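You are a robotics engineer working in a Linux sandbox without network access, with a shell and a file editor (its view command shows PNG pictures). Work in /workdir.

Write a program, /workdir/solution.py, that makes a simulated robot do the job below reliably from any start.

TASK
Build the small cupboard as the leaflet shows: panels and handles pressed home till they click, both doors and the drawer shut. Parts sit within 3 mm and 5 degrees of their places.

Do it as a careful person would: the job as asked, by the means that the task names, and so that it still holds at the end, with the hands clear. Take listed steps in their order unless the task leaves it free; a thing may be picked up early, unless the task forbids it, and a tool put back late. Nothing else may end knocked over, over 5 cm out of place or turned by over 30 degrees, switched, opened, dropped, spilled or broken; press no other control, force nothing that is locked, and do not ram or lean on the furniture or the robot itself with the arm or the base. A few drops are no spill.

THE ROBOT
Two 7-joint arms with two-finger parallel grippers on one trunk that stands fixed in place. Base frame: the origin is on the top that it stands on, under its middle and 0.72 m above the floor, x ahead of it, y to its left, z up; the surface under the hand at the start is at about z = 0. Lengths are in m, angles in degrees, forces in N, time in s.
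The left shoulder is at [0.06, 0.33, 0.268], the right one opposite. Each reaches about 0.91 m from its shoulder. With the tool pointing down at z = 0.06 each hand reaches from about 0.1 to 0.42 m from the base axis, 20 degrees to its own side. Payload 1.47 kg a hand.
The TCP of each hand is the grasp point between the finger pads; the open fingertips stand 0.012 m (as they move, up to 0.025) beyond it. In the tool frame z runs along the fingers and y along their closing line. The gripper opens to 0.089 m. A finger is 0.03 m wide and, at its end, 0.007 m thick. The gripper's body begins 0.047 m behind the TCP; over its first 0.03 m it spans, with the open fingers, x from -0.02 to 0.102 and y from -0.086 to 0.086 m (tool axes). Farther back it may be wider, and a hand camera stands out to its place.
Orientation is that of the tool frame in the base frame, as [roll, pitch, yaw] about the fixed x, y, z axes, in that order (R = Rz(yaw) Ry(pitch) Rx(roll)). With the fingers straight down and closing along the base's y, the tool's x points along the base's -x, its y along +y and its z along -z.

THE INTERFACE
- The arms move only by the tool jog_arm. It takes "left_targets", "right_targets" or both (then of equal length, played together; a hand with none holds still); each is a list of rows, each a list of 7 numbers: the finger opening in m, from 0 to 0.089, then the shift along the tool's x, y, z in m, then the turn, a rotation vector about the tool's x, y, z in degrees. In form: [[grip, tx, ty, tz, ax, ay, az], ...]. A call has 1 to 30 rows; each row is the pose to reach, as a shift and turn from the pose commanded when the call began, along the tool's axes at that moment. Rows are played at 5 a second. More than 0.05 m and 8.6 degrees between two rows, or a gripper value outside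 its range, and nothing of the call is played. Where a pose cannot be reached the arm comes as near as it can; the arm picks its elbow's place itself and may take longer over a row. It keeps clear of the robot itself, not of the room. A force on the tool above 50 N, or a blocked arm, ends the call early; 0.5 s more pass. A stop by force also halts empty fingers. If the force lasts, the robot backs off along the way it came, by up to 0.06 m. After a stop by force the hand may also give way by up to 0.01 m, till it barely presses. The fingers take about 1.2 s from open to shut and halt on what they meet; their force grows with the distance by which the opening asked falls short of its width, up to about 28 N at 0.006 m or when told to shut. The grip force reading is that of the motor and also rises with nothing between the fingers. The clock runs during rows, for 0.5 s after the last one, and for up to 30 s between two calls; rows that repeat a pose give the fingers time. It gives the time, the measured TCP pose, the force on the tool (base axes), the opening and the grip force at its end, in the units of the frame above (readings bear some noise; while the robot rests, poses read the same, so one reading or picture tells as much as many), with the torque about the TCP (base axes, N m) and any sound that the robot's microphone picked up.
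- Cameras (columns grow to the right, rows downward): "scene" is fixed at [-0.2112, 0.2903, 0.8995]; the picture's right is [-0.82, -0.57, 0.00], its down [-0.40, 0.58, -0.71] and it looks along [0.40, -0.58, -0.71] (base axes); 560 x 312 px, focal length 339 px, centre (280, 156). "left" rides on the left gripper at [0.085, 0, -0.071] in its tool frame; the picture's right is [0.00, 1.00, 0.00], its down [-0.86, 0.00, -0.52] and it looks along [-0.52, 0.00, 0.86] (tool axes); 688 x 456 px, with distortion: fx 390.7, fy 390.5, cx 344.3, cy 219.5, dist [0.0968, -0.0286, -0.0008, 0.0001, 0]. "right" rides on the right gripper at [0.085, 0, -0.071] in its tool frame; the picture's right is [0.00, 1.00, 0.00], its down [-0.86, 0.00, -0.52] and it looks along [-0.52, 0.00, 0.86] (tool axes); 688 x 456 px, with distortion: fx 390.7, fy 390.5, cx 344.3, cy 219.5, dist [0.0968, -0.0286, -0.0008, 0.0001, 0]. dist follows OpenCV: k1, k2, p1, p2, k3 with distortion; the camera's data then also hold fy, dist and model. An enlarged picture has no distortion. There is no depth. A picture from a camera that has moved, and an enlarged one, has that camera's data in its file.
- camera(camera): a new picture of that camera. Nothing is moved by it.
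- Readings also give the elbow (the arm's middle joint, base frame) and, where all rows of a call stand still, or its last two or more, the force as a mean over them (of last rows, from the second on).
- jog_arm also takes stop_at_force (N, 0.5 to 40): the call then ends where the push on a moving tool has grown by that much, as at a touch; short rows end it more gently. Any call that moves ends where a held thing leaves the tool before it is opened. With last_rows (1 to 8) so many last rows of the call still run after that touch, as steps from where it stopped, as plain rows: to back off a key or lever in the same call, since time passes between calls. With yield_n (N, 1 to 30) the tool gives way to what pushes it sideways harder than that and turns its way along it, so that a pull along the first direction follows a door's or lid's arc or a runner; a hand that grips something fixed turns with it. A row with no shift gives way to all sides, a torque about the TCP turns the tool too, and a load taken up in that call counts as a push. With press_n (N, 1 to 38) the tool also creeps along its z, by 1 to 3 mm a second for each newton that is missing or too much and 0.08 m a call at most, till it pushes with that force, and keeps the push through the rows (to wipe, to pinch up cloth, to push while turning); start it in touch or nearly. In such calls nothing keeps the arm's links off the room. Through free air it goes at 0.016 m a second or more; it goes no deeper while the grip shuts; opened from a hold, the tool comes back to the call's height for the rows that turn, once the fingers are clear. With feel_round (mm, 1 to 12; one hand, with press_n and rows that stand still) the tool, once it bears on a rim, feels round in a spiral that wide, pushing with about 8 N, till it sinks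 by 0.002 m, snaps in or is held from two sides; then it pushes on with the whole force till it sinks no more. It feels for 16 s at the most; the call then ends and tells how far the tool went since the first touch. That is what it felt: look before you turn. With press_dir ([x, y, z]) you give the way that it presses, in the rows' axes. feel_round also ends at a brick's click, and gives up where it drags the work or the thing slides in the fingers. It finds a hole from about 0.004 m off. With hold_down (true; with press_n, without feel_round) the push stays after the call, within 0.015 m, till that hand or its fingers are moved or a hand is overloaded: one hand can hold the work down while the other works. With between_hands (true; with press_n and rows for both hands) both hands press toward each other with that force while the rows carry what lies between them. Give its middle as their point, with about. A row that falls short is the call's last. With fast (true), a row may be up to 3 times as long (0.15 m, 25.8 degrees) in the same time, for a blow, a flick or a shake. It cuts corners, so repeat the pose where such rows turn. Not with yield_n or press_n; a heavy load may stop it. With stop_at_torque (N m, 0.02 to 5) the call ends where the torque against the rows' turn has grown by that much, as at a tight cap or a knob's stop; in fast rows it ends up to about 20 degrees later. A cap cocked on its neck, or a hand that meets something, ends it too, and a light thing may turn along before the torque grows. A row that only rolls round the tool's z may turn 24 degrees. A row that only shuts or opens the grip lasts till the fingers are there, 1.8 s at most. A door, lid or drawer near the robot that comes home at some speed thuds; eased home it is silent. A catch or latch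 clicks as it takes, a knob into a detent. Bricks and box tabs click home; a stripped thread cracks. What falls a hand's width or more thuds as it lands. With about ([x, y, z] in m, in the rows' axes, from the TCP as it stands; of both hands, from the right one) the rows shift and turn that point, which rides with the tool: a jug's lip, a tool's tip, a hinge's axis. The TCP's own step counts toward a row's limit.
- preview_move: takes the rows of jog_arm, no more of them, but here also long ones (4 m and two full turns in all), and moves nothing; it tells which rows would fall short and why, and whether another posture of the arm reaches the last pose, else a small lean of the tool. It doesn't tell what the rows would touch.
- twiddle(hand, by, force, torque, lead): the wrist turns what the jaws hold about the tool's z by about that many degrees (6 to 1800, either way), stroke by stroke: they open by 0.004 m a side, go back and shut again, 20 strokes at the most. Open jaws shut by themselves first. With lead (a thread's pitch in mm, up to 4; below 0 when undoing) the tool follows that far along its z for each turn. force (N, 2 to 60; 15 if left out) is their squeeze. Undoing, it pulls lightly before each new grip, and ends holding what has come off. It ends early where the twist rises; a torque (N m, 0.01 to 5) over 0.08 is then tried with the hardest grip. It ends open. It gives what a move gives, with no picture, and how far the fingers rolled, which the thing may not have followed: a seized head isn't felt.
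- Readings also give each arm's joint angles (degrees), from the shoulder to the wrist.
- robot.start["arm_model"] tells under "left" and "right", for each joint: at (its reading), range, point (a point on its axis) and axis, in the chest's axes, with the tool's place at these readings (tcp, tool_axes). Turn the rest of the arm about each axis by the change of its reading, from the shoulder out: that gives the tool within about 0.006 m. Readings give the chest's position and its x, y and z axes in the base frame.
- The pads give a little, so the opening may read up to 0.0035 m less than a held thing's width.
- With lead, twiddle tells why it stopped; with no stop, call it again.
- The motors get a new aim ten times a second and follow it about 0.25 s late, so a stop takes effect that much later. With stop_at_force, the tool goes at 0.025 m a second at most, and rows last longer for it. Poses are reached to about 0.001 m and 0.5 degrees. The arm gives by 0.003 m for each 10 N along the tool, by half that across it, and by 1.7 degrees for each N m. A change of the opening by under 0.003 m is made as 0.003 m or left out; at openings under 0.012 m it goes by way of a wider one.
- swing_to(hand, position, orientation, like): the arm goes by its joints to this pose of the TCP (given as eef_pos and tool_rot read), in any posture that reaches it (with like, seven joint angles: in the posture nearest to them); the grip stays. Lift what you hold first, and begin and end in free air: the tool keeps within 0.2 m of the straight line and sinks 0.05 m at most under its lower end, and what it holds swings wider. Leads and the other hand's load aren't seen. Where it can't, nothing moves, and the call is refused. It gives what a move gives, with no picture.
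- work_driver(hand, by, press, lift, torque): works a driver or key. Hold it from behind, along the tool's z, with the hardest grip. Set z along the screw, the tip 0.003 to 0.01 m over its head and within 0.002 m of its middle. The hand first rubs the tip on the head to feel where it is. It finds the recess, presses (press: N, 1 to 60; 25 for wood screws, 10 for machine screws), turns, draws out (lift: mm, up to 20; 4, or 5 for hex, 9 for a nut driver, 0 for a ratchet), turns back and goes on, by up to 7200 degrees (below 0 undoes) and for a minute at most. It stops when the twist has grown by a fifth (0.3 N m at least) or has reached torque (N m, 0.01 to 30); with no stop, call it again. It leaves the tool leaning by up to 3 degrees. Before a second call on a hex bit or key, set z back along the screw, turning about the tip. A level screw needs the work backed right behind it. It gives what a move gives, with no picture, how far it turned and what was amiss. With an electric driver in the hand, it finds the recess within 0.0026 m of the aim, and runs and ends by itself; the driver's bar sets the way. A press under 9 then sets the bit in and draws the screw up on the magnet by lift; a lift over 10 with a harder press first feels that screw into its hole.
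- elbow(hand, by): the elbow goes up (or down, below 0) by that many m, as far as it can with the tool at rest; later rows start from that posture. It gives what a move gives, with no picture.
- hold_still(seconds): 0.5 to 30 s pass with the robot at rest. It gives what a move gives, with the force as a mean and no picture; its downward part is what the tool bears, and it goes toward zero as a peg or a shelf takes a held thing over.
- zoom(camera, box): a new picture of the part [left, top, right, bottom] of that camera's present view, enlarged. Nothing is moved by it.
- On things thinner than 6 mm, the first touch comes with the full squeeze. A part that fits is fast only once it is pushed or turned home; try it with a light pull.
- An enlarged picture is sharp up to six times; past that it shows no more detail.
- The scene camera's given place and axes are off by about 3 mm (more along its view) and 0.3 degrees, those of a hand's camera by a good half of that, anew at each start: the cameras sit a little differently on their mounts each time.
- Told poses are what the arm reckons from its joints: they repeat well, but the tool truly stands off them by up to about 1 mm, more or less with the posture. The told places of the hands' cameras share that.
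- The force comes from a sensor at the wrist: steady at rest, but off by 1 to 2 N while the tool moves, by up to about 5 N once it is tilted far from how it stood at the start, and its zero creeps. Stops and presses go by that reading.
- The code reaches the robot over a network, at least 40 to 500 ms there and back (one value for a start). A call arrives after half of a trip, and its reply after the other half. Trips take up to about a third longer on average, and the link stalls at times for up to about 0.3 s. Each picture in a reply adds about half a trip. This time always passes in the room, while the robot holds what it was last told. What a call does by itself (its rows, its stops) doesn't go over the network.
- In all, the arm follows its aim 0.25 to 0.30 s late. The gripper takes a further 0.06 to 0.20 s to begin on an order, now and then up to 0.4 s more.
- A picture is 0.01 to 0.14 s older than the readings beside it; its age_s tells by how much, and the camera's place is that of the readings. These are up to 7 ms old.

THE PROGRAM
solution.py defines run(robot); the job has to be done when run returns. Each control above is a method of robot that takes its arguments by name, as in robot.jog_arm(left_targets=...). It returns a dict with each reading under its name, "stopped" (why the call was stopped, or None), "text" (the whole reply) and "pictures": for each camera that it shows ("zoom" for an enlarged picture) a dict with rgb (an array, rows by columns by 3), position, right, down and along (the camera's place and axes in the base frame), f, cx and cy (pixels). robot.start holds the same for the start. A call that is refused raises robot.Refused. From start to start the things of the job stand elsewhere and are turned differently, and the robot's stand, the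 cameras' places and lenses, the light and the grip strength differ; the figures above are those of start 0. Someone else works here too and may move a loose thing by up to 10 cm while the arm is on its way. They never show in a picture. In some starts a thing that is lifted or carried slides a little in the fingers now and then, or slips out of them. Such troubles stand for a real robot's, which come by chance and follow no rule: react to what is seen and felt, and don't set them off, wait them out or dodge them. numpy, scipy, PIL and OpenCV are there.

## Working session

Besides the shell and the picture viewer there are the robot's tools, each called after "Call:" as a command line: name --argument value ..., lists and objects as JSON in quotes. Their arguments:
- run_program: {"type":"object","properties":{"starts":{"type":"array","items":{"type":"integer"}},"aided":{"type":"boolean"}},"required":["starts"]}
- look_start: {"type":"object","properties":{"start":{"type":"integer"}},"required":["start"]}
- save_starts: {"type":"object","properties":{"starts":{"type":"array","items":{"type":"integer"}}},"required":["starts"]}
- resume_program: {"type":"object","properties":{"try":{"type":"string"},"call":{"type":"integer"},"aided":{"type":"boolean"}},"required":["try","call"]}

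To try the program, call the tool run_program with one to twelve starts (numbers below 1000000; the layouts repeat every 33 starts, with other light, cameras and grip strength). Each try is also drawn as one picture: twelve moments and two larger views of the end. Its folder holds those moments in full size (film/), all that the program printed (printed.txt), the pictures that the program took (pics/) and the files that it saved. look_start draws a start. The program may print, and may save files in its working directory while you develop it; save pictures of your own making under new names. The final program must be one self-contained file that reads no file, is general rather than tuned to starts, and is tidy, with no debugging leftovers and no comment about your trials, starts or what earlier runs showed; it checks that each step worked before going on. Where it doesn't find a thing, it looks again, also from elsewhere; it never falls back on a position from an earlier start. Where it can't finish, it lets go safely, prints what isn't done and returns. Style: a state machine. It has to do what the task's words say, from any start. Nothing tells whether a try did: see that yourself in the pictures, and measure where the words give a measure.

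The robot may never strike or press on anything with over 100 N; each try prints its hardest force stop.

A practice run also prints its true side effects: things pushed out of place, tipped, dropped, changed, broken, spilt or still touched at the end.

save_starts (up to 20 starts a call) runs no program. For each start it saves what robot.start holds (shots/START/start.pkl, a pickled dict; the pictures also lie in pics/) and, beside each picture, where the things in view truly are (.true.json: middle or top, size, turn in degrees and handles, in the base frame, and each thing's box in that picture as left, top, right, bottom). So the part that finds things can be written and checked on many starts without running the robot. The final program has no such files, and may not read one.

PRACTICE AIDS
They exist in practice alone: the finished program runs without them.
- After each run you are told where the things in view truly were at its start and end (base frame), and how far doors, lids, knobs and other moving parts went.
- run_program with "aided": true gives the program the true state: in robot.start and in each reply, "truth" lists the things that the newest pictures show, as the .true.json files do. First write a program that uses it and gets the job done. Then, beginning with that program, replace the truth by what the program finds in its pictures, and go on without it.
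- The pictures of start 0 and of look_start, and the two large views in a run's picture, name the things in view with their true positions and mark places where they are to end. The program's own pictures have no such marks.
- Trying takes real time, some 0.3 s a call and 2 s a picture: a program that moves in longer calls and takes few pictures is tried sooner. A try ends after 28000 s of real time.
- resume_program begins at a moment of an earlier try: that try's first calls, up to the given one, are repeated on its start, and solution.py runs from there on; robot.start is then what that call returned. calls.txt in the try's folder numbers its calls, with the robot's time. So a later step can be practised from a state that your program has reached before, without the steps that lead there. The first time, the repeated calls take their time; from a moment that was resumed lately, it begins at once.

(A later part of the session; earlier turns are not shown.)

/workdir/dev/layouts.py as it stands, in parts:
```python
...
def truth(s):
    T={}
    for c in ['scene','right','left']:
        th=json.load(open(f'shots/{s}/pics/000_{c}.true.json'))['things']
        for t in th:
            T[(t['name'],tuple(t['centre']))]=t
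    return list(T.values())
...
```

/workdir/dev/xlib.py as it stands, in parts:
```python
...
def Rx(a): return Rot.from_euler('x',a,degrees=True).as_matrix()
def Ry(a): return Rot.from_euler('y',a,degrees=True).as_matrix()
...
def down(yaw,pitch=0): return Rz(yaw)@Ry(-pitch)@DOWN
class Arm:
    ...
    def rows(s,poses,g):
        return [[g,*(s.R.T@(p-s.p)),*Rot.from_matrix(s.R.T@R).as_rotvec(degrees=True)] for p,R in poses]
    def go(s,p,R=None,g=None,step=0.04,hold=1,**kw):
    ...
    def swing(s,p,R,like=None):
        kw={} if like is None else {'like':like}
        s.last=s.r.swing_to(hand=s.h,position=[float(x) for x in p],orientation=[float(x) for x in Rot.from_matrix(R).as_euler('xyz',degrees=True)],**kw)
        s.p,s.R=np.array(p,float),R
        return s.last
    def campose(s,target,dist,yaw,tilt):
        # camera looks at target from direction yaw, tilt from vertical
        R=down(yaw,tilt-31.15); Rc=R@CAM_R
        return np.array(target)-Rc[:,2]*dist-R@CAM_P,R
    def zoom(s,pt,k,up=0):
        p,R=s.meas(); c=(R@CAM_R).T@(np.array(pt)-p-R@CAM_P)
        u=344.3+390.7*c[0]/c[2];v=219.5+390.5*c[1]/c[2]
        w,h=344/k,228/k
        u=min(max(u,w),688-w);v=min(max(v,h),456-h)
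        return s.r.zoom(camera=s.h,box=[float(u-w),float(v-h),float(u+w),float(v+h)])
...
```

View /workdir/dev/m.png

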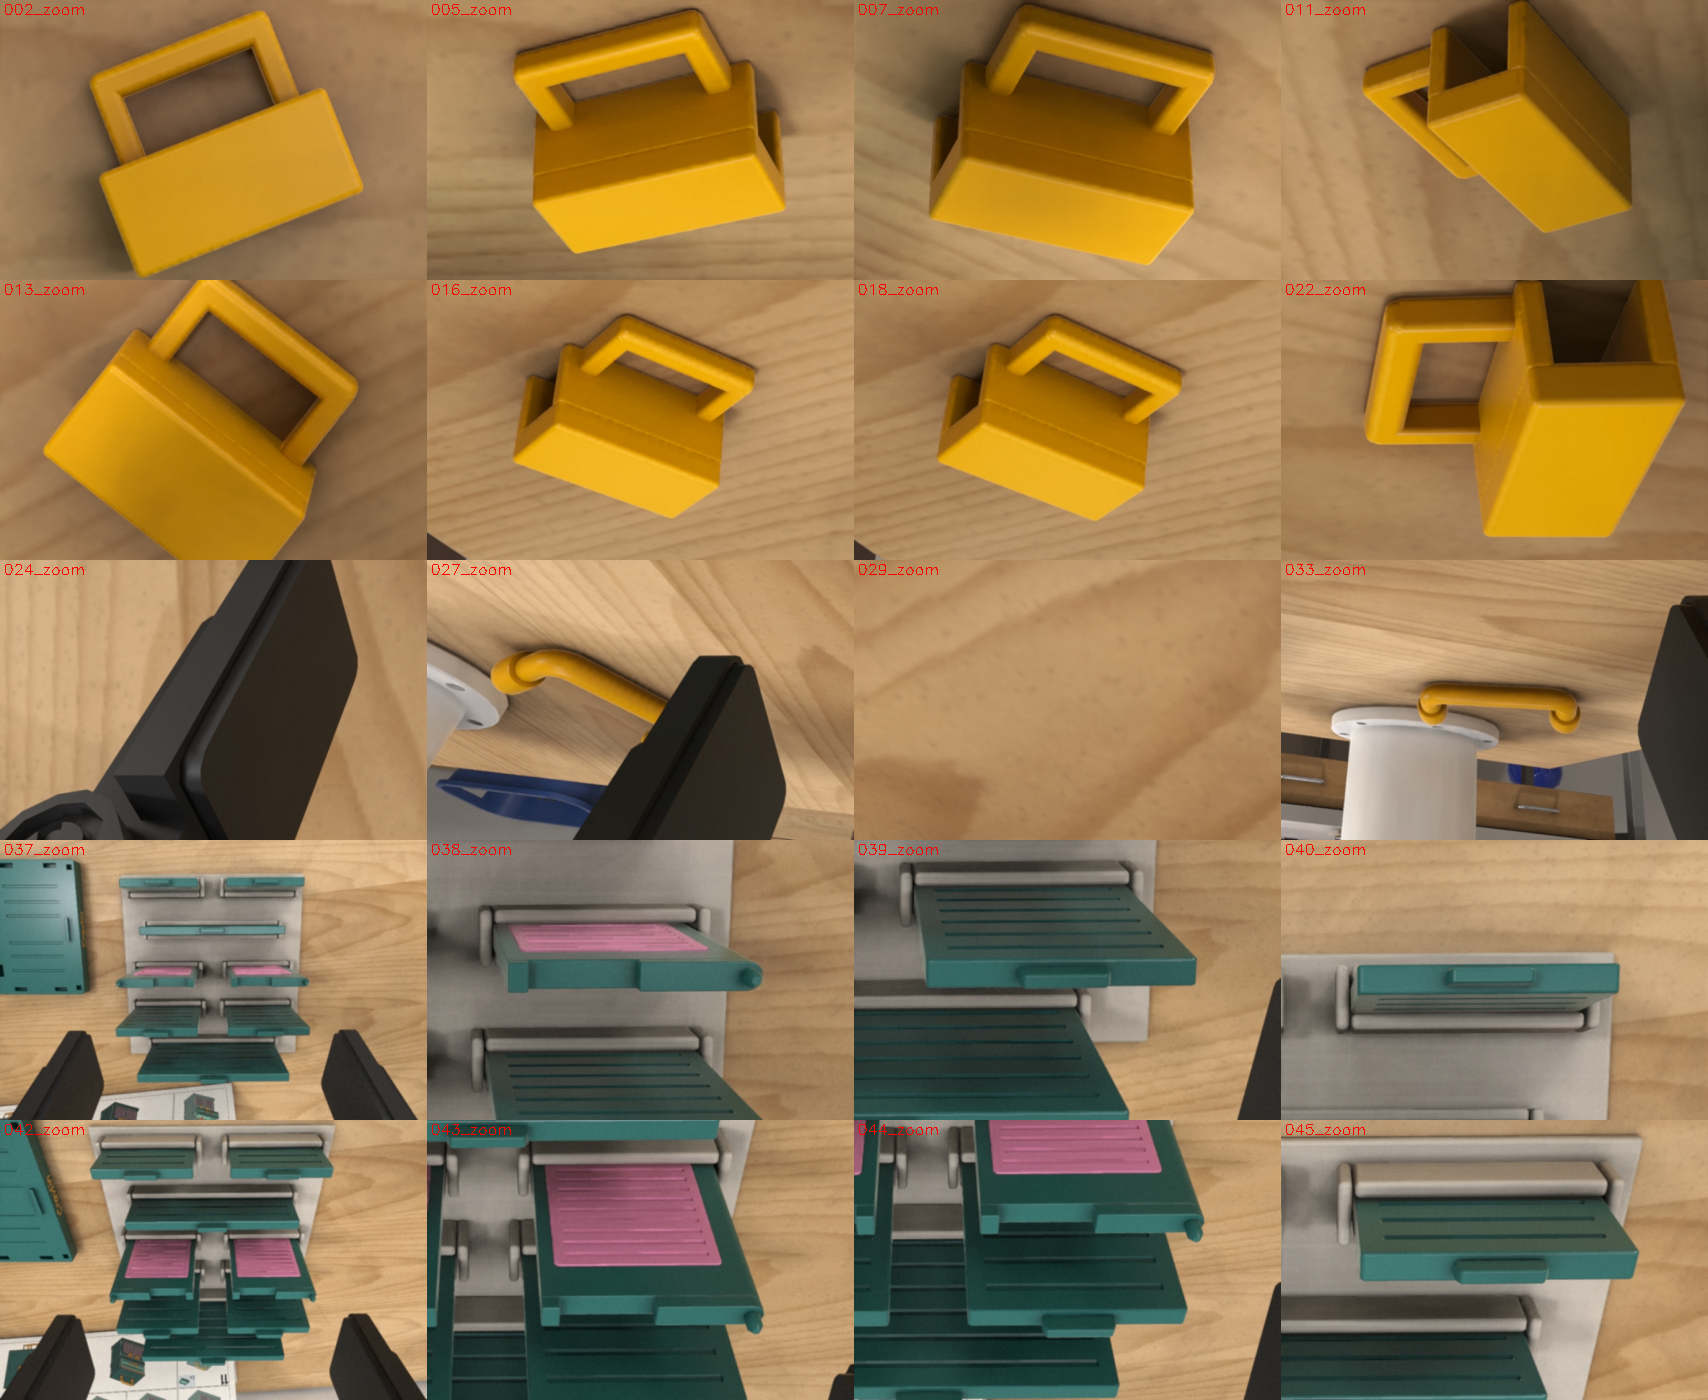

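```bash
cd /workdir; cat > dev/stats.py <<'E'
import sys; sys.path.insert(0,'dev')
from layouts import truth
import numpy as np
for s in list(range(36))+[66]:
    T=truth(s); out=f'{s:2d} '
    for n,k in [('small cupboard plinth','P'),('small cupboard shelf','S'),('small cupboard top','T'),('small drawer','D'),('carrying handle','C'),('door handle','h'),('low side panel','ls'),('tall back panel','tb')]:
        for t in T:
            if t['name']==n:
                c=np.array(t['centre'][:2]); dl=np.linalg.norm(c-[.06,.33]); dr=np.linalg.norm(c-[.06,-.33])
                if k=='P': out+=f"P({c[0]:.2f},{c[1]:+.2f},{t['yaw']:+4.0f}) L{dl:.2f} R{dr:.2f} | "
                elif k in('ls','tb'): out+=f'{k} {dl:.2f} '
                else: out+=f"{k} {dr:.2f}"+(f"(L{dl:.2f})" if dr<0.2 else '')+(f" t{t['tilt']}" if (k=='C' and t['tilt']!=97) or (k!='C' and t['tilt']) else '')+' '
    print(out)
E
python3 dev/stats.py
```

```text
 0 P(0.32,-0.31,+137) L0.69 R0.26 | S 0.26 T 0.41 D 0.65 C 0.50 h 0.48 h 0.50 ls 0.30 ls 0.41 tb 0.50 
 1 P(0.34,-0.25, +34) L0.65 R0.29 | S 0.20(L0.84) T 0.32 D 0.55 C 0.51 h 0.41 h 0.47 ls 0.26 ls 0.38 tb 0.43 
 2 P(0.35,+0.12,-179) L0.36 R0.54 | S 0.21 T 0.46 D 0.49 C 0.38 h 0.19(L0.79) h 0.17(L0.73) ls 0.18 ls 0.21 tb 0.40 
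 3 P(0.23,-0.33,+163) L0.68 R0.17 | S 0.23 T 0.41 D 0.56 C 0.44 h 0.44 h 0.31 ls 0.36 ls 0.48 tb 0.50 
 4 P(0.24,+0.13, -90) L0.27 R0.49 | S 0.27 T 0.41 D 0.41 C 0.23 h 0.27 h 0.14(L0.64) ls 0.17 ls 0.17 tb 0.38 
 5 P(0.25,-0.07, -69) L0.45 R0.32 | S 0.46 T 0.35 D 0.37 C 0.22 h 0.14(L0.56) h 0.14(L0.70) ls 0.15 ls 0.24 tb 0.37 
 6 P(0.42,-0.25,-155) L0.68 R0.37 | S 0.19(L0.84) T 0.43 D 0.60 C 0.44 h 0.50 h 0.40 ls 0.29 ls 0.41 tb 0.44 
 7 P(0.28,+0.10,+173) L0.31 R0.49 | S 0.24 T 0.41 D 0.53 C 0.14(L0.68) h 0.41 h 0.33 ls 0.22 ls 0.19 tb 0.41 
 8 P(0.31,-0.06, -30) L0.46 R0.37 | S 0.25 T 0.42 D 0.52 C 0.16(L0.82) h 0.23 h 0.20(L0.54) ls 0.16 ls 0.25 tb 0.38 
 9 P(0.28,-0.27, +14) L0.64 R0.23 | S 0.20 T 0.33 D 0.54 C 0.58 h 0.21 h 0.39 ls 0.33 ls 0.45 tb 0.44 
10 P(0.22,-0.19, +52) L0.54 R0.21 | S 0.21 T 0.39 D 0.59 C 0.31 h 0.42 h 0.39 tb 0.44 
11 P(0.38,-0.28,-116) L0.69 R0.32 | S 0.46 T 0.38 D 0.65 C 0.55 h 0.20(L0.81) h 0.16(L0.82) ls 0.29 ls 0.42 tb 0.42 
12 P(0.29,-0.09,+177) L0.48 R0.33 | T 0.38 D 0.49 C 0.33 h 0.12(L0.77) ls 0.21 ls 0.29 tb 0.44 
13 P(0.24,+0.10,-164) L0.29 R0.47 | S 0.28 T 0.53 D 0.41 C 0.17(L0.78) h 0.13(L0.57) h 0.12(L0.63) ls 0.24 ls 0.20 tb 0.42 
14 P(0.22,-0.04,+165) L0.40 R0.34 | S 0.24 T 0.39 D 0.54 C 0.22 h 0.41 h 0.14(L0.53) ls 0.14 ls 0.23 tb 0.36 
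15 P(0.41,-0.28,  -1) L0.70 R0.36 | S 0.24 T 0.41 D 0.58 C 0.46 h 0.17(L0.62) h 0.32 ls 0.26 ls 0.35 tb 0.47 
16 P(0.25,-0.29,  +3) L0.65 R0.20 | S 0.23 T 0.41 D 0.60 C 0.45 h 0.38 h 0.55 tb 0.41 
17 P(0.46,-0.14, -80) L0.62 R0.44 | S 0.18(L0.67) T 0.38 D 0.51 C 0.28 h 0.16(L0.82) h 0.21 ls 0.18 ls 0.30 tb 0.35 
18 P(0.26,-0.30, -97) L0.66 R0.20 | S 0.19(L0.83) T 0.37 D 0.61 C 0.50 h 0.35 h 0.49 ls 0.22 ls 0.29 tb 0.44 
19 P(0.20,-0.19, -68) L0.54 R0.20 | S 0.17(L0.78) T 0.36 D 0.49 C 0.37 h 0.53 h 0.58 ls 0.21 ls 0.33 tb 0.36 
20 P(0.31,-0.25, -39) L0.63 R0.27 | S 0.26 T 0.42 D 0.57 C 0.35 h 0.15(L0.80) h 0.43 tb 0.54 
21 P(0.19,-0.01,  -1) L0.37 R0.34 | S 0.31 T 0.41 D 0.51 C 0.18(L0.50) h 0.14(L0.76) ls 0.14 ls 0.20 tb 0.37 
22 P(0.45,+0.08, +91) L0.46 R0.56 | S 0.34 T 0.40 D 0.48 C 0.21 h 0.35 ls 0.14 ls 0.19 tb 0.37 
23 P(0.37,-0.29, +57) L0.69 R0.31 | S 0.22 T 0.41 D 0.58 C 0.47 h 0.62 h 0.39 ls 0.26 ls 0.38 tb 0.43 
24 P(0.17,+0.01, +18) L0.34 R0.36 | S 0.21 T 0.43 D 0.52 C 0.25 h 0.22 h 0.28 ls 0.17 ls 0.25 tb 0.40 
25 P(0.41,+0.09,-161) L0.42 R0.55 | S 0.31 T 0.45 D 0.45 C 0.21 h 0.22 h 0.17(L0.68) ls 0.28 ls 0.18 tb 0.40 
26 P(0.21,-0.00,-153) L0.36 R0.36 | S 0.26 T 0.47 D 0.43 C 0.12(L0.75) h 0.16(L0.56) h 0.23 ls 0.13 ls 0.19 tb 0.36 
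27 P(0.30,-0.31, +83) L0.68 R0.24 | S 0.27 T 0.41 D 0.50 C 0.39 h 0.51 h 0.46 ls 0.33 ls 0.45 tb 0.46 
28 P(0.38,-0.04,  +8) L0.49 R0.44 | S 0.20(L0.56) T 0.37 D 0.40 C 0.22 h 0.31 h 0.11(L0.74) ls 0.14 ls 0.21 tb 0.37 
29 P(0.28,-0.31, +34) L0.68 R0.23 | S 0.25 T 0.34 D 0.60 C 0.47 h 0.39 h 0.30 ls 0.29 ls 0.41 tb 0.42 
30 P(0.20,+0.09,-146) L0.28 R0.44 | S 0.29 T 0.58 D 0.54 C 0.30 ls 0.17 ls 0.13 tb 0.35 
31 P(0.33,+0.15,  -3) L0.32 R0.55 | S 0.37 T 0.48 D 0.40 C 0.15(L0.52) h 0.41 ls 0.21 ls 0.15 tb 0.38 
32 P(0.21,+0.09, +77) L0.28 R0.45 | S 0.19(L0.50) T 0.44 D 0.54 C 0.25 h 0.33 h 0.28 ls 0.22 ls 0.18 tb 0.41 
33 P(0.32,-0.31,+137) L0.69 R0.26 | S 0.26 T 0.41 D 0.65 C 0.50 h 0.48 h 0.50 ls 0.30 ls 0.41 tb 0.50 
34 P(0.34,-0.25, +34) L0.65 R0.29 | S 0.20(L0.84) T 0.32 D 0.55 C 0.51 h 0.47 ls 0.26 ls 0.38 tb 0.43 
35 P(0.35,+0.12,-179) L0.36 R0.54 | S 0.21 T 0.46 D 0.49 C 0.38 h 0.19(L0.79) h 0.17(L0.73) ls 0.18 ls 0.21 tb 0.40 
66 P(0.32,-0.31,+137) L0.69 R0.26 | S 0.26 T 0.41 D 0.65 C 0.50 h 0.48 h 0.50 ls 0.30 ls 0.41 tb 0.50 
```

```bash
cd /workdir
cat > dev/kin0.py <<'E'
import pickle, numpy as np, re
from scipy.spatial.transform import Rotation as Rot
for s in (0,1,5,13):
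    d=pickle.load(open(f'shots/{s}/start.pkl','rb'))
    for h in ('left','right'):
        m=d['arm_model'][h]
        P=np.array(m['point']);A=np.array(m['axis']);A/=np.linalg.norm(A,axis=1)[:,None];q=np.array(m['at']);tcp=np.array(m['tcp']);Rt=np.array(m['tool_axes'])
        for j in range(7):
            R=Rot.from_rotvec(A[j]*np.radians(-q[j])).as_matrix()
            P[j+1:]=(P[j+1:]-P[j])@R.T+P[j];A[j+1:]=A[j+1:]@R.T;tcp=R@(tcp-P[j])+P[j];Rt=Rt@R.T
        if s<2: print(h,'\n',np.round(np.hstack([P,A]),4))
        print(s,h,np.round(tcp,4),np.round(Rt,3).tolist())
E
python3 dev/kin0.py
```

```text
left 
 [[ 6.000e-02  3.300e-01  0.000e+00  0.000e+00  0.000e+00 -1.000e+00]
 [ 6.000e-02  3.300e-01  0.000e+00  0.000e+00  1.000e+00  0.000e+00]
 [ 6.000e-02  3.300e-01  2.930e-01 -0.000e+00  0.000e+00 -1.000e+00]
 [ 1.125e-01  3.301e-01  2.930e-01  1.000e-04  1.000e+00  0.000e+00]
 [ 3.490e-02  3.299e-01  6.355e-01  0.000e+00  1.000e-04 -1.000e+00]
 [ 3.490e-02  3.299e-01  6.355e-01  0.000e+00  1.000e+00  0.000e+00]
 [-4.110e-02  3.299e-01  7.325e-01  1.000e-04 -0.000e+00 -1.000e+00]]
0 left [-0.041   0.3299  0.8823] [[-1.0, 0.0, -0.0], [-0.0, -1.0, 0.0], [-0.0, 0.0, 1.0]]
right 
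 [[ 6.000e-02 -3.300e-01  0.000e+00  0.000e+00  0.000e+00  1.000e+00]
 [ 6.000e-02 -3.300e-01  0.000e+00  1.000e-04  1.000e+00  0.000e+00]
 [ 6.000e-02 -3.300e-01  2.931e-01 -0.000e+00 -0.000e+00  1.000e+00]
 [ 1.125e-01 -3.300e-01  2.930e-01  1.000e-04  1.000e+00  1.000e-04]
 [ 3.500e-02 -3.300e-01  6.355e-01 -1.000e-04 -0.000e+00  1.000e+00]
 [ 3.500e-02 -3.300e-01  6.355e-01  0.000e+00  1.000e+00  1.000e-04]
 [-4.100e-02 -3.301e-01  7.325e-01  1.000e-04 -1.000e-04  1.000e+00]]
0 right [-0.0409 -0.3301  0.8823] [[-1.0, 0.0, 0.0], [-0.0, -1.0, -0.0], [0.0, -0.0, 1.0]]
left 
 [[ 6.000e-02  3.300e-01  0.000e+00  0.000e+00  0.000e+00 -1.000e+00]
 [ 6.000e-02  3.300e-01  0.000e+00  0.000e+00  1.000e+00  0.000e+00]
 [ 6.000e-02  3.300e-01  2.930e-01 -1.000e-04  0.000e+00 -1.000e+00]
 [ 1.125e-01  3.300e-01  2.930e-01  1.000e-04  1.000e+00  0.000e+00]
 [ 3.500e-02  3.300e-01  6.355e-01 -1.000e-04 -0.000e+00 -1.000e+00]
 [ 3.500e-02  3.300e-01  6.355e-01  1.000e-04  1.000e+00  0.000e+00]
 [-4.100e-02  3.300e-01  7.325e-01 -1.000e-04 -0.000e+00 -1.000e+00]]
1 left [-0.041   0.33    0.8823] [[-1.0, 0.0, 0.0], [-0.0, -1.0, 0.0], [0.0, 0.0, 1.0]]
right 
 [[ 6.000e-02 -3.300e-01  0.000e+00  0.000e+00  0.000e+00  1.000e+00]
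 [ 6.000e-02 -3.300e-01  0.000e+00  0.000e+00  1.000e+00  0.000e+00]
 [ 6.010e-02 -3.300e-01  2.930e-01  1.000e-04  0.000e+00  1.000e+00]
 [ 1.125e-01 -3.300e-01  2.930e-01 -0.000e+00  1.000e+00  0.000e+00]
 [ 3.500e-02 -3.300e-01  6.354e-01  1.000e-04 -1.000e-04  1.000e+00]
 [ 3.500e-02 -3.300e-01  6.354e-01 -1.000e-04  1.000e+00  1.000e-04]
 [-4.100e-02 -3.301e-01  7.325e-01  1.000e-04 -2.000e-04  1.000e+00]]
1 right [-0.0409 -0.3301  0.8823] [[-1.0, -0.0, 0.0], [0.0, -1.0, -0.0], [0.0, -0.0, 1.0]]
5 left [-0.0409  0.3299  0.8822] [[-1.0, 0.0, 0.0], [-0.0, -1.0, 0.0], [-0.0, 0.0, 1.0]]
5 right [-0.0409 -0.33    0.8823] [[-1.0, 0.0, 0.0], [-0.0, -1.0, -0.0], [0.0, -0.0, 1.0]]
13 left [-0.0409  0.3301  0.8822] [[-1.0, -0.0, -0.0], [0.0, -1.0, 0.0], [-0.0, 0.0, 1.0]]
13 right [-0.0409 -0.33    0.8823] [[-1.0, -0.0, 0.0], [0.0, -1.0, -0.0], [0.0, -0.0, 1.0]]
```

```bash
cd /workdir; cat > dev/kin.py <<'E'
BASE={'left':np.array([0.06,0.33,0.268]),'right':np.array([0.06,-0.33,0.268])}
SIGN={'left':np.array([-1,1,-1,1,-1,1,-1.]),'right':np.ones(7)}
LINKS=np.array([[0,0,0],[0,0,0],[0,0,.293],[.0525,0,0],[-.0775,0,.3425],[0,0,0],[-.076,0,.097],[0,0,.1498]])
QLO=np.array([-175,-116,-175,-3,-175,-95,-175.]);QHI=np.array([175,118,175,181,175,178,175.])
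def fk(h,q):
    p=BASE[h].copy();R=np.eye(3);P=[];A=[]
    for j,a in enumerate(np.radians(q*SIGN[h])):
        p=p+R@LINKS[j];P.append(p);c,s=np.cos(a),np.sin(a)
        A.append(R[:,1 if j%2 else 2]*SIGN[h][j])
        R=R@(np.array([[c,0,s],[0,1,0],[-s,0,c]]) if j%2 else np.array([[c,-s,0],[s,c,0],[0,0,1]]))
    return p+R@LINKS[7],R@np.diag([-1.,-1,1]),np.array(P),np.array(A)
def ik(h,p,R,q0=None,q3=0):
    if q0 is None:
        w=p-R[:,2]*0.2468-BASE[h]; a=np.degrees(np.arctan2(w[1],w[0]))
        q=np.array([a,0,q3,110,0,70,0.])*SIGN[h]
        _,R0,_,_=fk(h,q); d=R0.T@R; q[6]=np.degrees(np.arctan2(d[1,0]-d[0,1],d[0,0]+d[1,1]))*SIGN[h][6]
    else: q=np.array(q0,float); q[2]=q3*SIGN[h][2]
    for it in range(60):
        t,Rt,P,A=fk(h,q); e=np.r_[p-t,0.2*Rot.from_matrix(R@Rt.T).as_rotvec()]
        if np.linalg.norm(e)<2e-5: q[6]=(q[6]+180)%360-180; return q
        J=np.vstack([np.cross(A,t-P).T,0.2*A.T]);J[:,2]=0
        dq=J.T@np.linalg.solve(J@J.T+1e-4*np.eye(6),e); dq*=min(1,0.4/np.abs(dq).max()); q=q+np.degrees(dq)
    return None
E
cat > dev/x3.py <<'E'
def run(robot):
    L,R=Arm(robot,'left'),Arm(robot,'right')
    def J(a): return np.array(a.last[a.h+'_joint angles'])
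    L.go([0.35,0.35,0.33])
    p=np.array([0.38,-0.33,0.25]);Q=down(180)
    q=ik('right',p,Q); print(q)
    R.go([0.38,-0.33,0.33],down(-30))
    t0=R.last['clock']
    R.swing(p,Q,like=[float(x) for x in q]); print(R.last['text'],R.last['clock']-t0, fk('right',J(R))[0])
    res=[]
    for z in (0.02,0.08,0.2):
      for tilt in (0,20,40):
        for yaw in (180,90,-90,20):
          line=''
          for r in (0.10,0.12,0.14,0.16,0.18,0.20,0.22,0.25):
            Q=Ry(tilt)@down(yaw); p=np.array([0.06+r,-0.33,z])
            row=R.rows([(p,Q)],0.03)
            try: t=robot.preview_move(right_targets=[[float(x) for x in row[0]]])['text']
            except robot.Refused as e: t='REF '+str(e)
            q=ik('right',p,Q)
            res.append((z,tilt,yaw,r,t,None if q is None else q.tolist()))
    json.dump(res,open('prev1.json','w'))
    # null-space behaviour
    for p,Q in [([0.3,-0.1,0.25],down(180)),([0.3,0.1,0.25],down(180)),([0.3,0.1,0.25],down(270)),([0.3,-0.33,0.25],down(270)),([0.3,-0.33,0.25],down(180)),([0.3,-0.33,0.25],down(90)),([0.3,-0.6,0.25],down(90)),([0.3,-0.6,0.25],Rx(-40)@down(90)),([0.3,-0.33,0.25],Rx(-40)@down(90)),([0.3,-0.33,0.25],down(180)),([0.38,-0.33,0.25],down(180))]:
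        R.go(p,Q); print(J(R),np.round(ik('right',np.array(p),Q),1),R.last['clock'])
E
cat dev/xlib.py dev/kin.py dev/x3.py > solution.py
```

```text
(no output)
```

Call:
run_program --starts '[7]'

```text
start 7: the program ran to its end; ended at 76 s after 302 calls; force stops 0; side effects: none; picture: runs/006_start7/film.png
truly, at the start (base frame, m): small cupboard plinth middle [0.279, 0.104, 0.014], turned 173.0 degrees; left small pink door middle [0.371, 0.396, 0.065], turned -97.0 degrees; right small pink door middle [0.357, 0.273, 0.065], turned -97.0 degrees; small drawer middle [0.586, -0.331, 0.027], turned 84.0 degrees; tall back panel middle [0.473, 0.322, 0.066], turned -97.0 degrees; tall side panel middle [0.426, 0.39, 0.066], turned 173.0 degrees; tall side panel middle [0.411, 0.266, 0.066], turned 173.0 degrees; door handle middle [0.467, -0.264, 0.009], turned -69.0 degrees; door handle middle [0.371, -0.429, 0.009], turned -155.0 degrees; small cupboard shelf middle [0.174, -0.118, 0.015], turned 175.0 degrees; low back panel middle [0.309, 0.341, 0.044], turned -97.0 degrees; low side panel middle [0.262, 0.409, 0.044], turned 173.0 degrees; low side panel middle [0.247, 0.286, 0.044], turned 173.0 degrees; small cupboard top middle [0.392, -0.09, 0.016], turned -15.0 degrees; carrying handle middle [0.197, -0.338, 0.008], turned 115.0 degrees; packing insert middle [0.364, 0.334, 0.014], turned -97.0 degrees
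truly, at the end (base frame, m): small cupboard plinth middle [0.279, 0.104, 0.014], turned 173.0 degrees; left small pink door middle [0.371, 0.396, 0.065], turned -97.0 degrees; right small pink door middle [0.357, 0.273, 0.065], turned -97.0 degrees; small drawer middle [0.586, -0.331, 0.027], turned 84.0 degrees; tall back panel middle [0.473, 0.322, 0.066], turned -97.0 degrees; tall side panel middle [0.426, 0.39, 0.066], turned 173.0 degrees; tall side panel middle [0.411, 0.266, 0.066], turned 173.0 degrees; door handle middle [0.467, -0.264, 0.009], turned -69.0 degrees; door handle middle [0.371, -0.429, 0.009], turned -155.0 degrees; small cupboard shelf middle [0.174, -0.118, 0.015], turned 175.0 degrees; low back panel middle [0.309, 0.341, 0.044], turned -97.0 degrees; low side panel middle [0.262, 0.409, 0.044], turned 173.0 degrees; low side panel middle [0.247, 0.286, 0.044], turned 173.0 degrees; small cupboard top middle [0.392, -0.09, 0.016], turned -15.0 degrees; carrying handle middle [0.197, -0.338, 0.008], turned 115.0 degrees; packing insert middle [0.364, 0.334, 0.014], turned -97.0 degrees
[  0.         -30.5139708    0.         141.49574814   0.
  69.01815832   0.        ]
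clock: 7.4
left_eef_pos: [0.35, 0.3497, 0.3295]
left_tool_rot: [-180.0, 0.1, -179.9]
left_ft_force: [0.7, -0.3, 0.2]
left_torque: [0.04, 0.09, 0.0]
left_width: 0.0888
left_finger_force: 0.1
left_joint angles: [70.1, -61.2, -40.8, 129.4, -35.9, 101.8, -141.0]
left_elbow: [0.0111, 0.565, 0.4443]
right_eef_pos: [0.3801, -0.3299, 0.25]
right_tool_rot: [179.9, 0.3, -0.2]
right_ft_force: [0.3, 0.0, -0.1]
right_torque: [0.0, 0.04, 0.0]
right_width: 0.0888
right_finger_force: 0.1
right_joint angles: [-1.4, -30.2, 1.3, 141.3, 0.6, 69.2, -0.4]
right_elbow: [-0.0419, -0.326, 0.5479]
chest position: [0.0001, -0.0, 0.268]
chest axes: [[1.0, 0.0, 0.0], [0.0, 1.0, 0.0], [0.0, 0.0, 1.0]] 3.6000000000000005 [ 0.38014013 -0.32962306  0.24940297]
[ 12.  -31.6  26.8 139.1  14.6  70.3  30.4] [ 43.8 -27.8   0.  139.6   0.   68.3  43.8] 49.6
[ 13.8   5.4  48.8 108.9  -4.3  67.6  64.2] [ 60.8   3.5   0.  109.1  -0.   67.3  60.8] 51.5
[ 10.    5.9  52.9 108.9  -5.1  67.6 -25.4] [ 60.8   3.5   0.  109.1  -0.   67.3 -29.2] 54.7
[ -1.1 -49.1   0.7 152.3   0.7  76.8 -90.8] [  0.  -49.1   0.  152.3  -0.   76.8 -90. ] 57.8
[-25.9 -52.2  19.2 151.6  15.2  79.5 -16.6] [  0.  -49.1   0.  152.3   0.   76.8   0. ] 61.1
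[-50.8 -62.7  34.6 150.   30.2  88.2  55.6] [ -0.  -49.1   0.  152.3   0.   76.8  90. ] 64.4
[-74.  -23.8  22.5 134.7   9.5  67.8  33. ] [-48.4 -21.8   0.  134.9   0.   67.   41.6] 66.7
[-7.500e+01 -5.050e+01  4.010e+01  1.602e+02  1.000e-01  3.500e+01
  5.060e+01] [-33.  -38.8   0.  157.1 -46.7  47.8  85.2] 68.5
[-41.5 -75.2  57.3 151.   15.8  80.3  75.4] [ 33.6 -35.2   0.  149.  -32.4  91.  130.3] 70.8
[-12.7 -50.1   9.5 152.4   7.4  77.3  -8.4] [  0.  -49.1   0.  152.3   0.   76.8   0. ] 74.3
[-14.2 -31.2  12.1 141.4   6.5  69.3  -6.3] [  0.  -30.5   0.  141.5   0.   69.    0. ] 75.8
```

```bash
cd /workdir; ls; python3 - <<'E'
import json,glob,re
f=glob.glob('**/prev1.json',recursive=True)[0]
res=json.load(open(f))
seen={}
for k in range(0,len(res),8):
    z,tilt,yaw=res[k][:3]
    line=f'z{z} t{tilt:2d} y{yaw:4d}: '
    for r in res[k:k+8]:
        t=r[4]; key=re.sub(r'[-\d.]+','#',t); 
        if key not in seen: seen[key]=(chr(65+len(seen)),t)
        m=re.search(r'short by ([\d.]+)',t)
        line+=f"{seen[key][0]}{(int(float(m.group(1))*1000) if m else 0):<3d}({'  -' if r[5] is None else '%3d'%r[5][3]}) "
    print(line)
for k,v in seen.items(): print(v)
E
```

```text
dev
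pics
runs
shots
solution.py
start0
z0.02 t 0 y 180: A80 (  -) A63 (  -) B46 (196) B28 (191) C0  (187) C0  (182) C0  (179) C0  (173) 
z0.02 t 0 y  90: D79 (  -) D63 (  -) A45 (196) E24 (191) C0  (187) C0  (182) C0  (179) C0  (173) 
z0.02 t 0 y -90: D79 (  -) D63 (  -) A45 (196) E24 (191) C0  (187) C0  (182) C0  (179) C0  (173) 
z0.02 t 0 y  20: D80 (  -) F63 (  -) A51 (196) A38 (191) G23 (187) G5  (182) C0  (179) C0  (173) 
z0.02 t20 y 180: C0  (185) C0  (181) C0  (177) C0  (173) C0  (169) C0  (165) C0  (161) C0  (155) 
z0.02 t20 y  90: H58 (185) H32 (181) C0  (177) C0  (173) C0  (169) C0  (165) C0  (161) C0  (155) 
z0.02 t20 y -90: H58 (185) H32 (181) C0  (177) C0  (173) C0  (169) C0  (165) C0  (161) C0  (155) 
z0.02 t20 y  20: I28 (185) I21 (181) C0  (177) C0  (173) C0  (169) C0  (165) C0  (161) C0  (155) 
z0.02 t40 y 180: C0  (168) C0  (164) C0  (160) C0  (156) C0  (152) C0  (148) C0  (144) C0  (138) 
z0.02 t40 y  90: H51 (168) I20 (164) C0  (160) C0  (156) C0  (152) C0  (148) C0  (144) C0  (138) 
z0.02 t40 y -90: H51 (168) I20 (164) C0  (160) C0  (156) C0  (152) C0  (148) C0  (144) C0  (138) 
z0.02 t40 y  20: I16 (168) C0  (164) C0  (160) C0  (156) C0  (152) C0  (148) C0  (144) C0  (138) 
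z0.08 t 0 y 180: A44 (196) A28 (193) G12 (190) C0  (187) C0  (183) C0  (180) C0  (176) C0  (171) 
z0.08 t 0 y  90: H59 (196) H43 (193) I26 (190) C0  (187) C0  (183) C0  (180) C0  (176) C0  (171) 
z0.08 t 0 y -90: H61 (196) H42 (193) I25 (190) C0  (187) C0  (183) C0  (180) C0  (176) C0  (171) 
z0.08 t 0 y  20: D50 (196) A40 (193) A29 (190) A19 (187) G7  (183) C0  (180) C0  (176) C0  (171) 
z0.08 t20 y 180: C0  (181) C0  (177) C0  (174) C0  (170) C0  (167) C0  (163) C0  (159) C0  (154) 
z0.08 t20 y  90: H38 (181) I14 (177) C0  (174) C0  (170) C0  (167) C0  (163) C0  (159) C0  (154) 
z0.08 t20 y -90: H39 (181) I14 (177) C0  (174) C0  (170) C0  (167) C0  (163) C0  (159) C0  (154) 
z0.08 t20 y  20: I23 (181) I10 (177) C0  (174) C0  (170) C0  (167) C0  (163) C0  (159) C0  (154) 
z0.08 t40 y 180: C0  (166) C0  (163) C0  (159) C0  (155) C0  (151) C0  (147) C0  (143) C0  (137) 
z0.08 t40 y  90: H28 (166) C0  (163) C0  (159) C0  (155) C0  (151) C0  (147) C0  (143) C0  (137) 
z0.08 t40 y -90: H29 (166) C0  (163) C0  (159) C0  (155) C0  (151) C0  (147) C0  (143) C0  (137) 
z0.08 t40 y  20: C0  (166) C0  (163) C0  (159) C0  (155) C0  (151) C0  (147) C0  (143) C0  (137) 
z0.2 t 0 y 180: I24 (172) I5  (171) C0  (170) C0  (168) C0  (166) C0  (164) C0  (162) C0  (158) 
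z0.2 t 0 y  90: H50 (172) I31 (171) I11 (170) C0  (168) C0  (166) C0  (164) C0  (162) C0  (158) 
z0.2 t 0 y -90: H48 (172) I34 (171) I11 (170) C0  (168) C0  (166) C0  (164) C0  (162) C0  (158) 
z0.2 t 0 y  20: H32 (172) I22 (171) I12 (170) C0  (168) C0  (166) C0  (164) C0  (162) C0  (158) 
z0.2 t20 y 180: C0  (164) C0  (162) C0  (159) C0  (157) C0  (154) C0  (151) C0  (148) C0  (143) 
z0.2 t20 y  90: H22 (164) I5  (162) C0  (159) C0  (157) C0  (154) C0  (151) C0  (148) C0  (143) 
z0.2 t20 y -90: H32 (164) I13 (162) C0  (159) C0  (157) C0  (154) C0  (151) C0  (148) C0  (143) 
z0.2 t20 y  20: I16 (164) C0  (162) C0  (159) C0  (157) C0  (154) C0  (151) C0  (148) C0  (143) 
z0.2 t40 y 180: C0  (156) C0  (152) C0  (149) C0  (146) C0  (142) C0  (139) C0  (135) C0  (129) 
z0.2 t40 y  90: I7  (156) C0  (152) C0  (149) C0  (146) C0  (142) C0  (139) C0  (135) C0  (129) 
z0.2 t40 y -90: I14 (156) C0  (152) C0  (149) C0  (146) C0  (142) C0  (139) C0  (135) C0  (129) 
z0.2 t40 y  20: C0  (156) C0  (152) C0  (149) C0  (146) C0  (142) C0  (139) C0  (135) C0  (129) 
('A', 'right hand would fall short: row 1 (row 1: joint 2, 4 at its end (1 is at the shoulder); short by 0.08 m and 0.0 degrees; no clear posture reaches the last pose from here; it does with the tool turned by [-21.0, 21.0, 0.0] degrees about the base axes)')
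('B', 'right hand would fall short: row 1 (row 1: joint 4 at its end (1 is at the shoulder); short by 0.046 m and 0.0 degrees; another posture of the arm reaches the last pose)')
('C', 'every row is in reach')
('D', 'right hand would fall short: row 1 (row 1: joint 2, 4 at its end (1 is at the shoulder); short by 0.079 m and 21.0 degrees; no clear posture reaches the last pose from here)')
('E', 'right hand would fall short: row 1 (row 1: joint 4 at its end (1 is at the shoulder); short by 0.024 m and 8.0 degrees; no clear posture reaches the last pose from here; it does with the tool turned by [-11.0, 11.0, 0.0] degrees about the base axes)')
('F', 'right hand would fall short: row 1 (row 1: joint 2, 4, 7 at its end (1 is at the shoulder); short by 0.063 m and 33.0 degrees; no clear posture reaches the last pose from here; it does with the tool turned by [13.0, 27.0, 0.0] degrees about the base axes)')
('G', 'right hand would fall short: row 1 (row 1: joint 4, 7 at its end (1 is at the shoulder); short by 0.023 m and 13.0 degrees; another posture of the arm reaches the last pose)')
('H', "right hand would fall short: row 1 (row 1: the arm would meet the robot's body; short by 0.058 m and 16.0 degrees; no clear posture reaches the last pose from here)")
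('I', "right hand would fall short: row 1 (row 1: the arm would meet the robot's body; short by 0.028 m and 14.0 degrees; no clear posture reaches the last pose from here; it does with the tool turned by [12.0, 27.0, -4.0] degrees about the base axes)")
```

```bash
cd /workdir
cat >> dev/kin.py <<'E'
def J(a): return np.array(a.last[a.h+'_joint angles'])
def mv(a,p,Q):
    p=np.array(p,float); q=ik(a.h,p,Q)
    if q is None: print('no ik',a.h,p); raise SystemExit
    return a.swing(p,Q,like=[float(x) for x in q])
def st(a,tag=''):
    r=a.last;h=a.h
    extra={k:v for k,v in r.items() if not k.startswith(('left_','right_','chest','left joints','right joints')) and k not in('text','pictures','truth','clock','stopped')}
    print(tag,r['clock'],r[h+'_eef_pos'],r[h+'_tool_rot'],'F',r.get(h+'_mean force',r[h+'_ft_force']),'T',r[h+'_torque'],'w',r[h+'_width'],r['stopped'] or '',extra or '')
E
cat > dev/x4.py <<'E'
def run(robot):
    T=robot.start['truth']
    by={}
    for t in T: by.setdefault(t['name'],[]).append(t)
    L,R=Arm(robot,'left'),Arm(robot,'right')
    show=np.array([0.33,0.12,0.30])
    R.go([0.35,-0.3,0.35])
    p,Q=R.campose(show+[0,0,-0.04],0.25,90,88);print(p); mv(R,p,Q)
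    for t in [by['tall back panel'][0],by['tall side panel'][1],by['right small pink door'][0],by['low back panel'][0],by['low side panel'][1]]:
        print(t['name'])
        yaw=t['yaw']+(90 if 'side' in t['name'] else 0)
        Q=down(yaw)
        top=np.array(t['centre'])+[0,0,t['size'][2]/2]
        mv(L,top+[0,0,0.12],Q)
        L.go(top+[0,0,0.08],g=0.035,hold=4)
        L.go(top+[0,0,-0.02]);st(L)
        L.go(L.p,g=0.0,hold=2);st(L)
        L.go(top+[0,0,0.0],step=0.005);st(L)
        L.go(top+[0,0,0.15],hold=3);st(L)
        robot.camera(camera='left')
        mv(L,show,down(180));st(L)
        hz=t['size'][2]
        R.zoom(show+[0,0,0.02-hz/2],1.6)
        R.zoom(show+[0.03,0,0.025-hz],4)
        R.zoom(show+[0.0,0,0.01],4)
        mv(L,show,down(-90))
        R.zoom(show+[0,0,0.02-hz/2],2)
        mv(L,top+[0,0,0.15],Q)
        L.go(top+[0,0,0.01]);L.go(top+[0,0,-0.0195],stop_at_force=8);st(L)
        L.go(L.p,g=0.035,hold=2);st(L)
        L.go(top+[0,0,0.12])
E
cat dev/xlib.py dev/kin.py dev/x4.py > solution.py
```

```text
(no output)
```

Call:
run_program --starts '[7]' --aided true

```text
start 7: the program ran to its end; ended at 137 s after 92 calls; force stops 0; side effects: none; picture: runs/007_start7/film.png
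truly, at the start (base frame, m): small cupboard plinth middle [0.279, 0.104, 0.014], turned 173.0 degrees; left small pink door middle [0.371, 0.396, 0.065], turned -97.0 degrees; right small pink door middle [0.357, 0.273, 0.065], turned -97.0 degrees; small drawer middle [0.586, -0.331, 0.027], turned 84.0 degrees; tall back panel middle [0.473, 0.322, 0.066], turned -97.0 degrees; tall side panel middle [0.426, 0.39, 0.066], turned 173.0 degrees; tall side panel middle [0.411, 0.266, 0.066], turned 173.0 degrees; door handle middle [0.467, -0.264, 0.009], turned -69.0 degrees; door handle middle [0.371, -0.429, 0.009], turned -155.0 degrees; small cupboard shelf middle [0.174, -0.118, 0.015], turned 175.0 degrees; low back panel middle [0.309, 0.341, 0.044], turned -97.0 degrees; low side panel middle [0.262, 0.409, 0.044], turned 173.0 degrees; low side panel middle [0.247, 0.286, 0.044], turned 173.0 degrees; small cupboard top middle [0.392, -0.09, 0.016], turned -15.0 degrees; carrying handle middle [0.197, -0.338, 0.008], turned 115.0 degrees; packing insert middle [0.364, 0.334, 0.014], turned -97.0 degrees
truly, at the end (base frame, m): small cupboard plinth middle [0.279, 0.104, 0.014], turned 173.0 degrees; left small pink door middle [0.371, 0.396, 0.065], turned -97.0 degrees; right small pink door middle [0.452, 0.136, 0.006], turned 17.0 degrees; small drawer middle [0.586, -0.331, 0.027], turned 84.0 degrees; tall back panel middle [0.473, 0.322, 0.066], turned -97.0 degrees; tall side panel middle [0.426, 0.39, 0.066], turned 173.0 degrees; tall side panel middle [0.421, 0.266, 0.066], turned 173.0 degrees; door handle middle [0.467, -0.264, 0.009], turned -69.0 degrees; small cupboard shelf middle [0.174, -0.118, 0.015], turned 175.0 degrees; low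 back panel middle [0.309, 0.341, 0.044], turned -97.0 degrees; low side panel middle [0.262, 0.409, 0.044], turned 173.0 degrees; low side panel middle [0.247, 0.286, 0.044], turned 173.0 degrees; small cupboard top middle [0.392, -0.09, 0.016], turned -15.0 degrees; carrying handle middle [0.197, -0.338, 0.008], turned 115.0 degrees; packing insert middle [0.364, 0.335, 0.014], turned -97.0 degrees; small cupboard leaflet middle [0.638, 0.13, 0.133], turned -91.0 degrees
s far along as the tool got {'stopped in row 2 (left hand)': "the force on the tool changed by as much as was asked; the commanded pose now lies on the row's line, as far along as the tool got"}
 59.1 [0.4112, 0.266, 0.1103] [179.9, -0.1, 83.2] F [0.27, 0.01, 0.45] T [0.02, 0.06, 0.01] w 0.0348  
right small pink door
 65.1 [0.3566, 0.2734, 0.103] [180.0, -0.1, 83.2] F [0.5, 0.0, 0.1] T [0.0, 0.07, 0.01] w 0.0351  
 66.9 [0.3565, 0.2734, 0.1029] [180.0, -0.1, 83.2] F [0.25, 0.06, 0.06] T [-0.03, 0.03, 0.01] w 0.01  
 68.8 [0.3573, 0.2732, 0.1225] [179.9, -0.1, 83.2] F [0.8, 0.1, -1.0] T [-0.01, 0.11, 0.01] w 0.01  
 70.9 [0.3568, 0.2725, 0.2721] [180.0, -0.1, 83.2] F [-0.29, -0.05, -0.17] T [0.02, -0.01, 0.01] w 0.01  
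 73.1 [0.3304, 0.1196, 0.3001] [179.9, 0.3, 0.1] F [0.1, 0.2, -0.8] T [-0.04, 0.01, 0.01] w 0.01  
 81.2 [0.3567, 0.2728, 0.1028] [-179.8, -0.2, 83.0] F [0.1, 0.0, 0.3] T [0.0, 0.01, 0.02] w 0.0  
 83.0 [0.3567, 0.2728, 0.1027] [-179.8, -0.2, 83.0] F [0.04, -0.08, 0.28] T [0.0, -0.02, 0.02] w 0.0348  
low back panel
 89.2 [0.3083, 0.3411, 0.0594] [-179.9, 0.1, 82.9] F [0.3, 0.9, 0.3] T [-0.13, 0.04, 0.01] w 0.0348  
 91.1 [0.3085, 0.3411, 0.0592] [-179.9, 0.1, 82.9] F [0.53, 0.44, 0.2] T [-0.06, 0.06, 0.02] w 0.01  
 93.0 [0.3089, 0.3411, 0.0794] [-180.0, 0.1, 82.9] F [0.5, -0.1, -0.6] T [0.0, 0.06, 0.0] w 0.01  
 95.1 [0.3086, 0.3403, 0.2294] [-179.9, 0.1, 82.9] F [0.01, 0.31, -0.05] T [-0.03, 0.04, 0.0] w 0.01  
 97.0 [0.3294, 0.1193, 0.3001] [-180.0, 0.2, -0.3] F [0.7, 0.0, -0.4] T [-0.01, 0.09, 0.01] w 0.01  
 106.2 [0.3085, 0.3414, 0.0602] [-179.9, 0.1, 82.9] F [0.5, -0.3, -0.1] T [0.04, 0.05, 0.01] w 0.01  
 107.8 [0.3085, 0.3414, 0.0602] [-179.9, 0.1, 82.9] F [0.38, -0.18, 0.26] T [0.02, 0.04, 0.01] w 0.0348  
low side panel
 114.9 [0.2471, 0.2861, 0.0592] [-179.8, 0.1, 83.0] F [0.3, -0.3, -0.1] T [0.03, 0.03, 0.01] w 0.0348  
 117.0 [0.2471, 0.2862, 0.0592] [-179.8, 0.1, 83.0] F [0.18, -0.25, -0.23] T [0.07, 0.01, 0.0] w 0.01  
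 118.8 [0.2468, 0.2858, 0.0795] [-179.9, 0.1, 83.0] F [0.7, -0.3, -0.1] T [0.04, 0.09, 0.0] w 0.01  
 120.9 [0.2467, 0.2862, 0.2297] [-179.8, 0.1, 83.0] F [0.07, -0.02, 0.27] T [-0.01, 0.01, 0.0] w 0.01  
 123.9 [0.3299, 0.1201, 0.3001] [180.0, -0.1, -0.1] F [0.2, 0.1, 0.2] T [-0.02, 0.02, 0.01] w 0.01  
 133.2 [0.2465, 0.2858, 0.06] [-180.0, -0.1, 83.0] F [-0.1, -0.3, -0.3] T [0.04, -0.03, 0.0] w 0.01  
 134.8 [0.2466, 0.2858, 0.06] [-180.0, -0.1, 83.0] F [-0.07, -0.32, -0.18] T [0.05, -0.02, 0.0] w 0.0348
```

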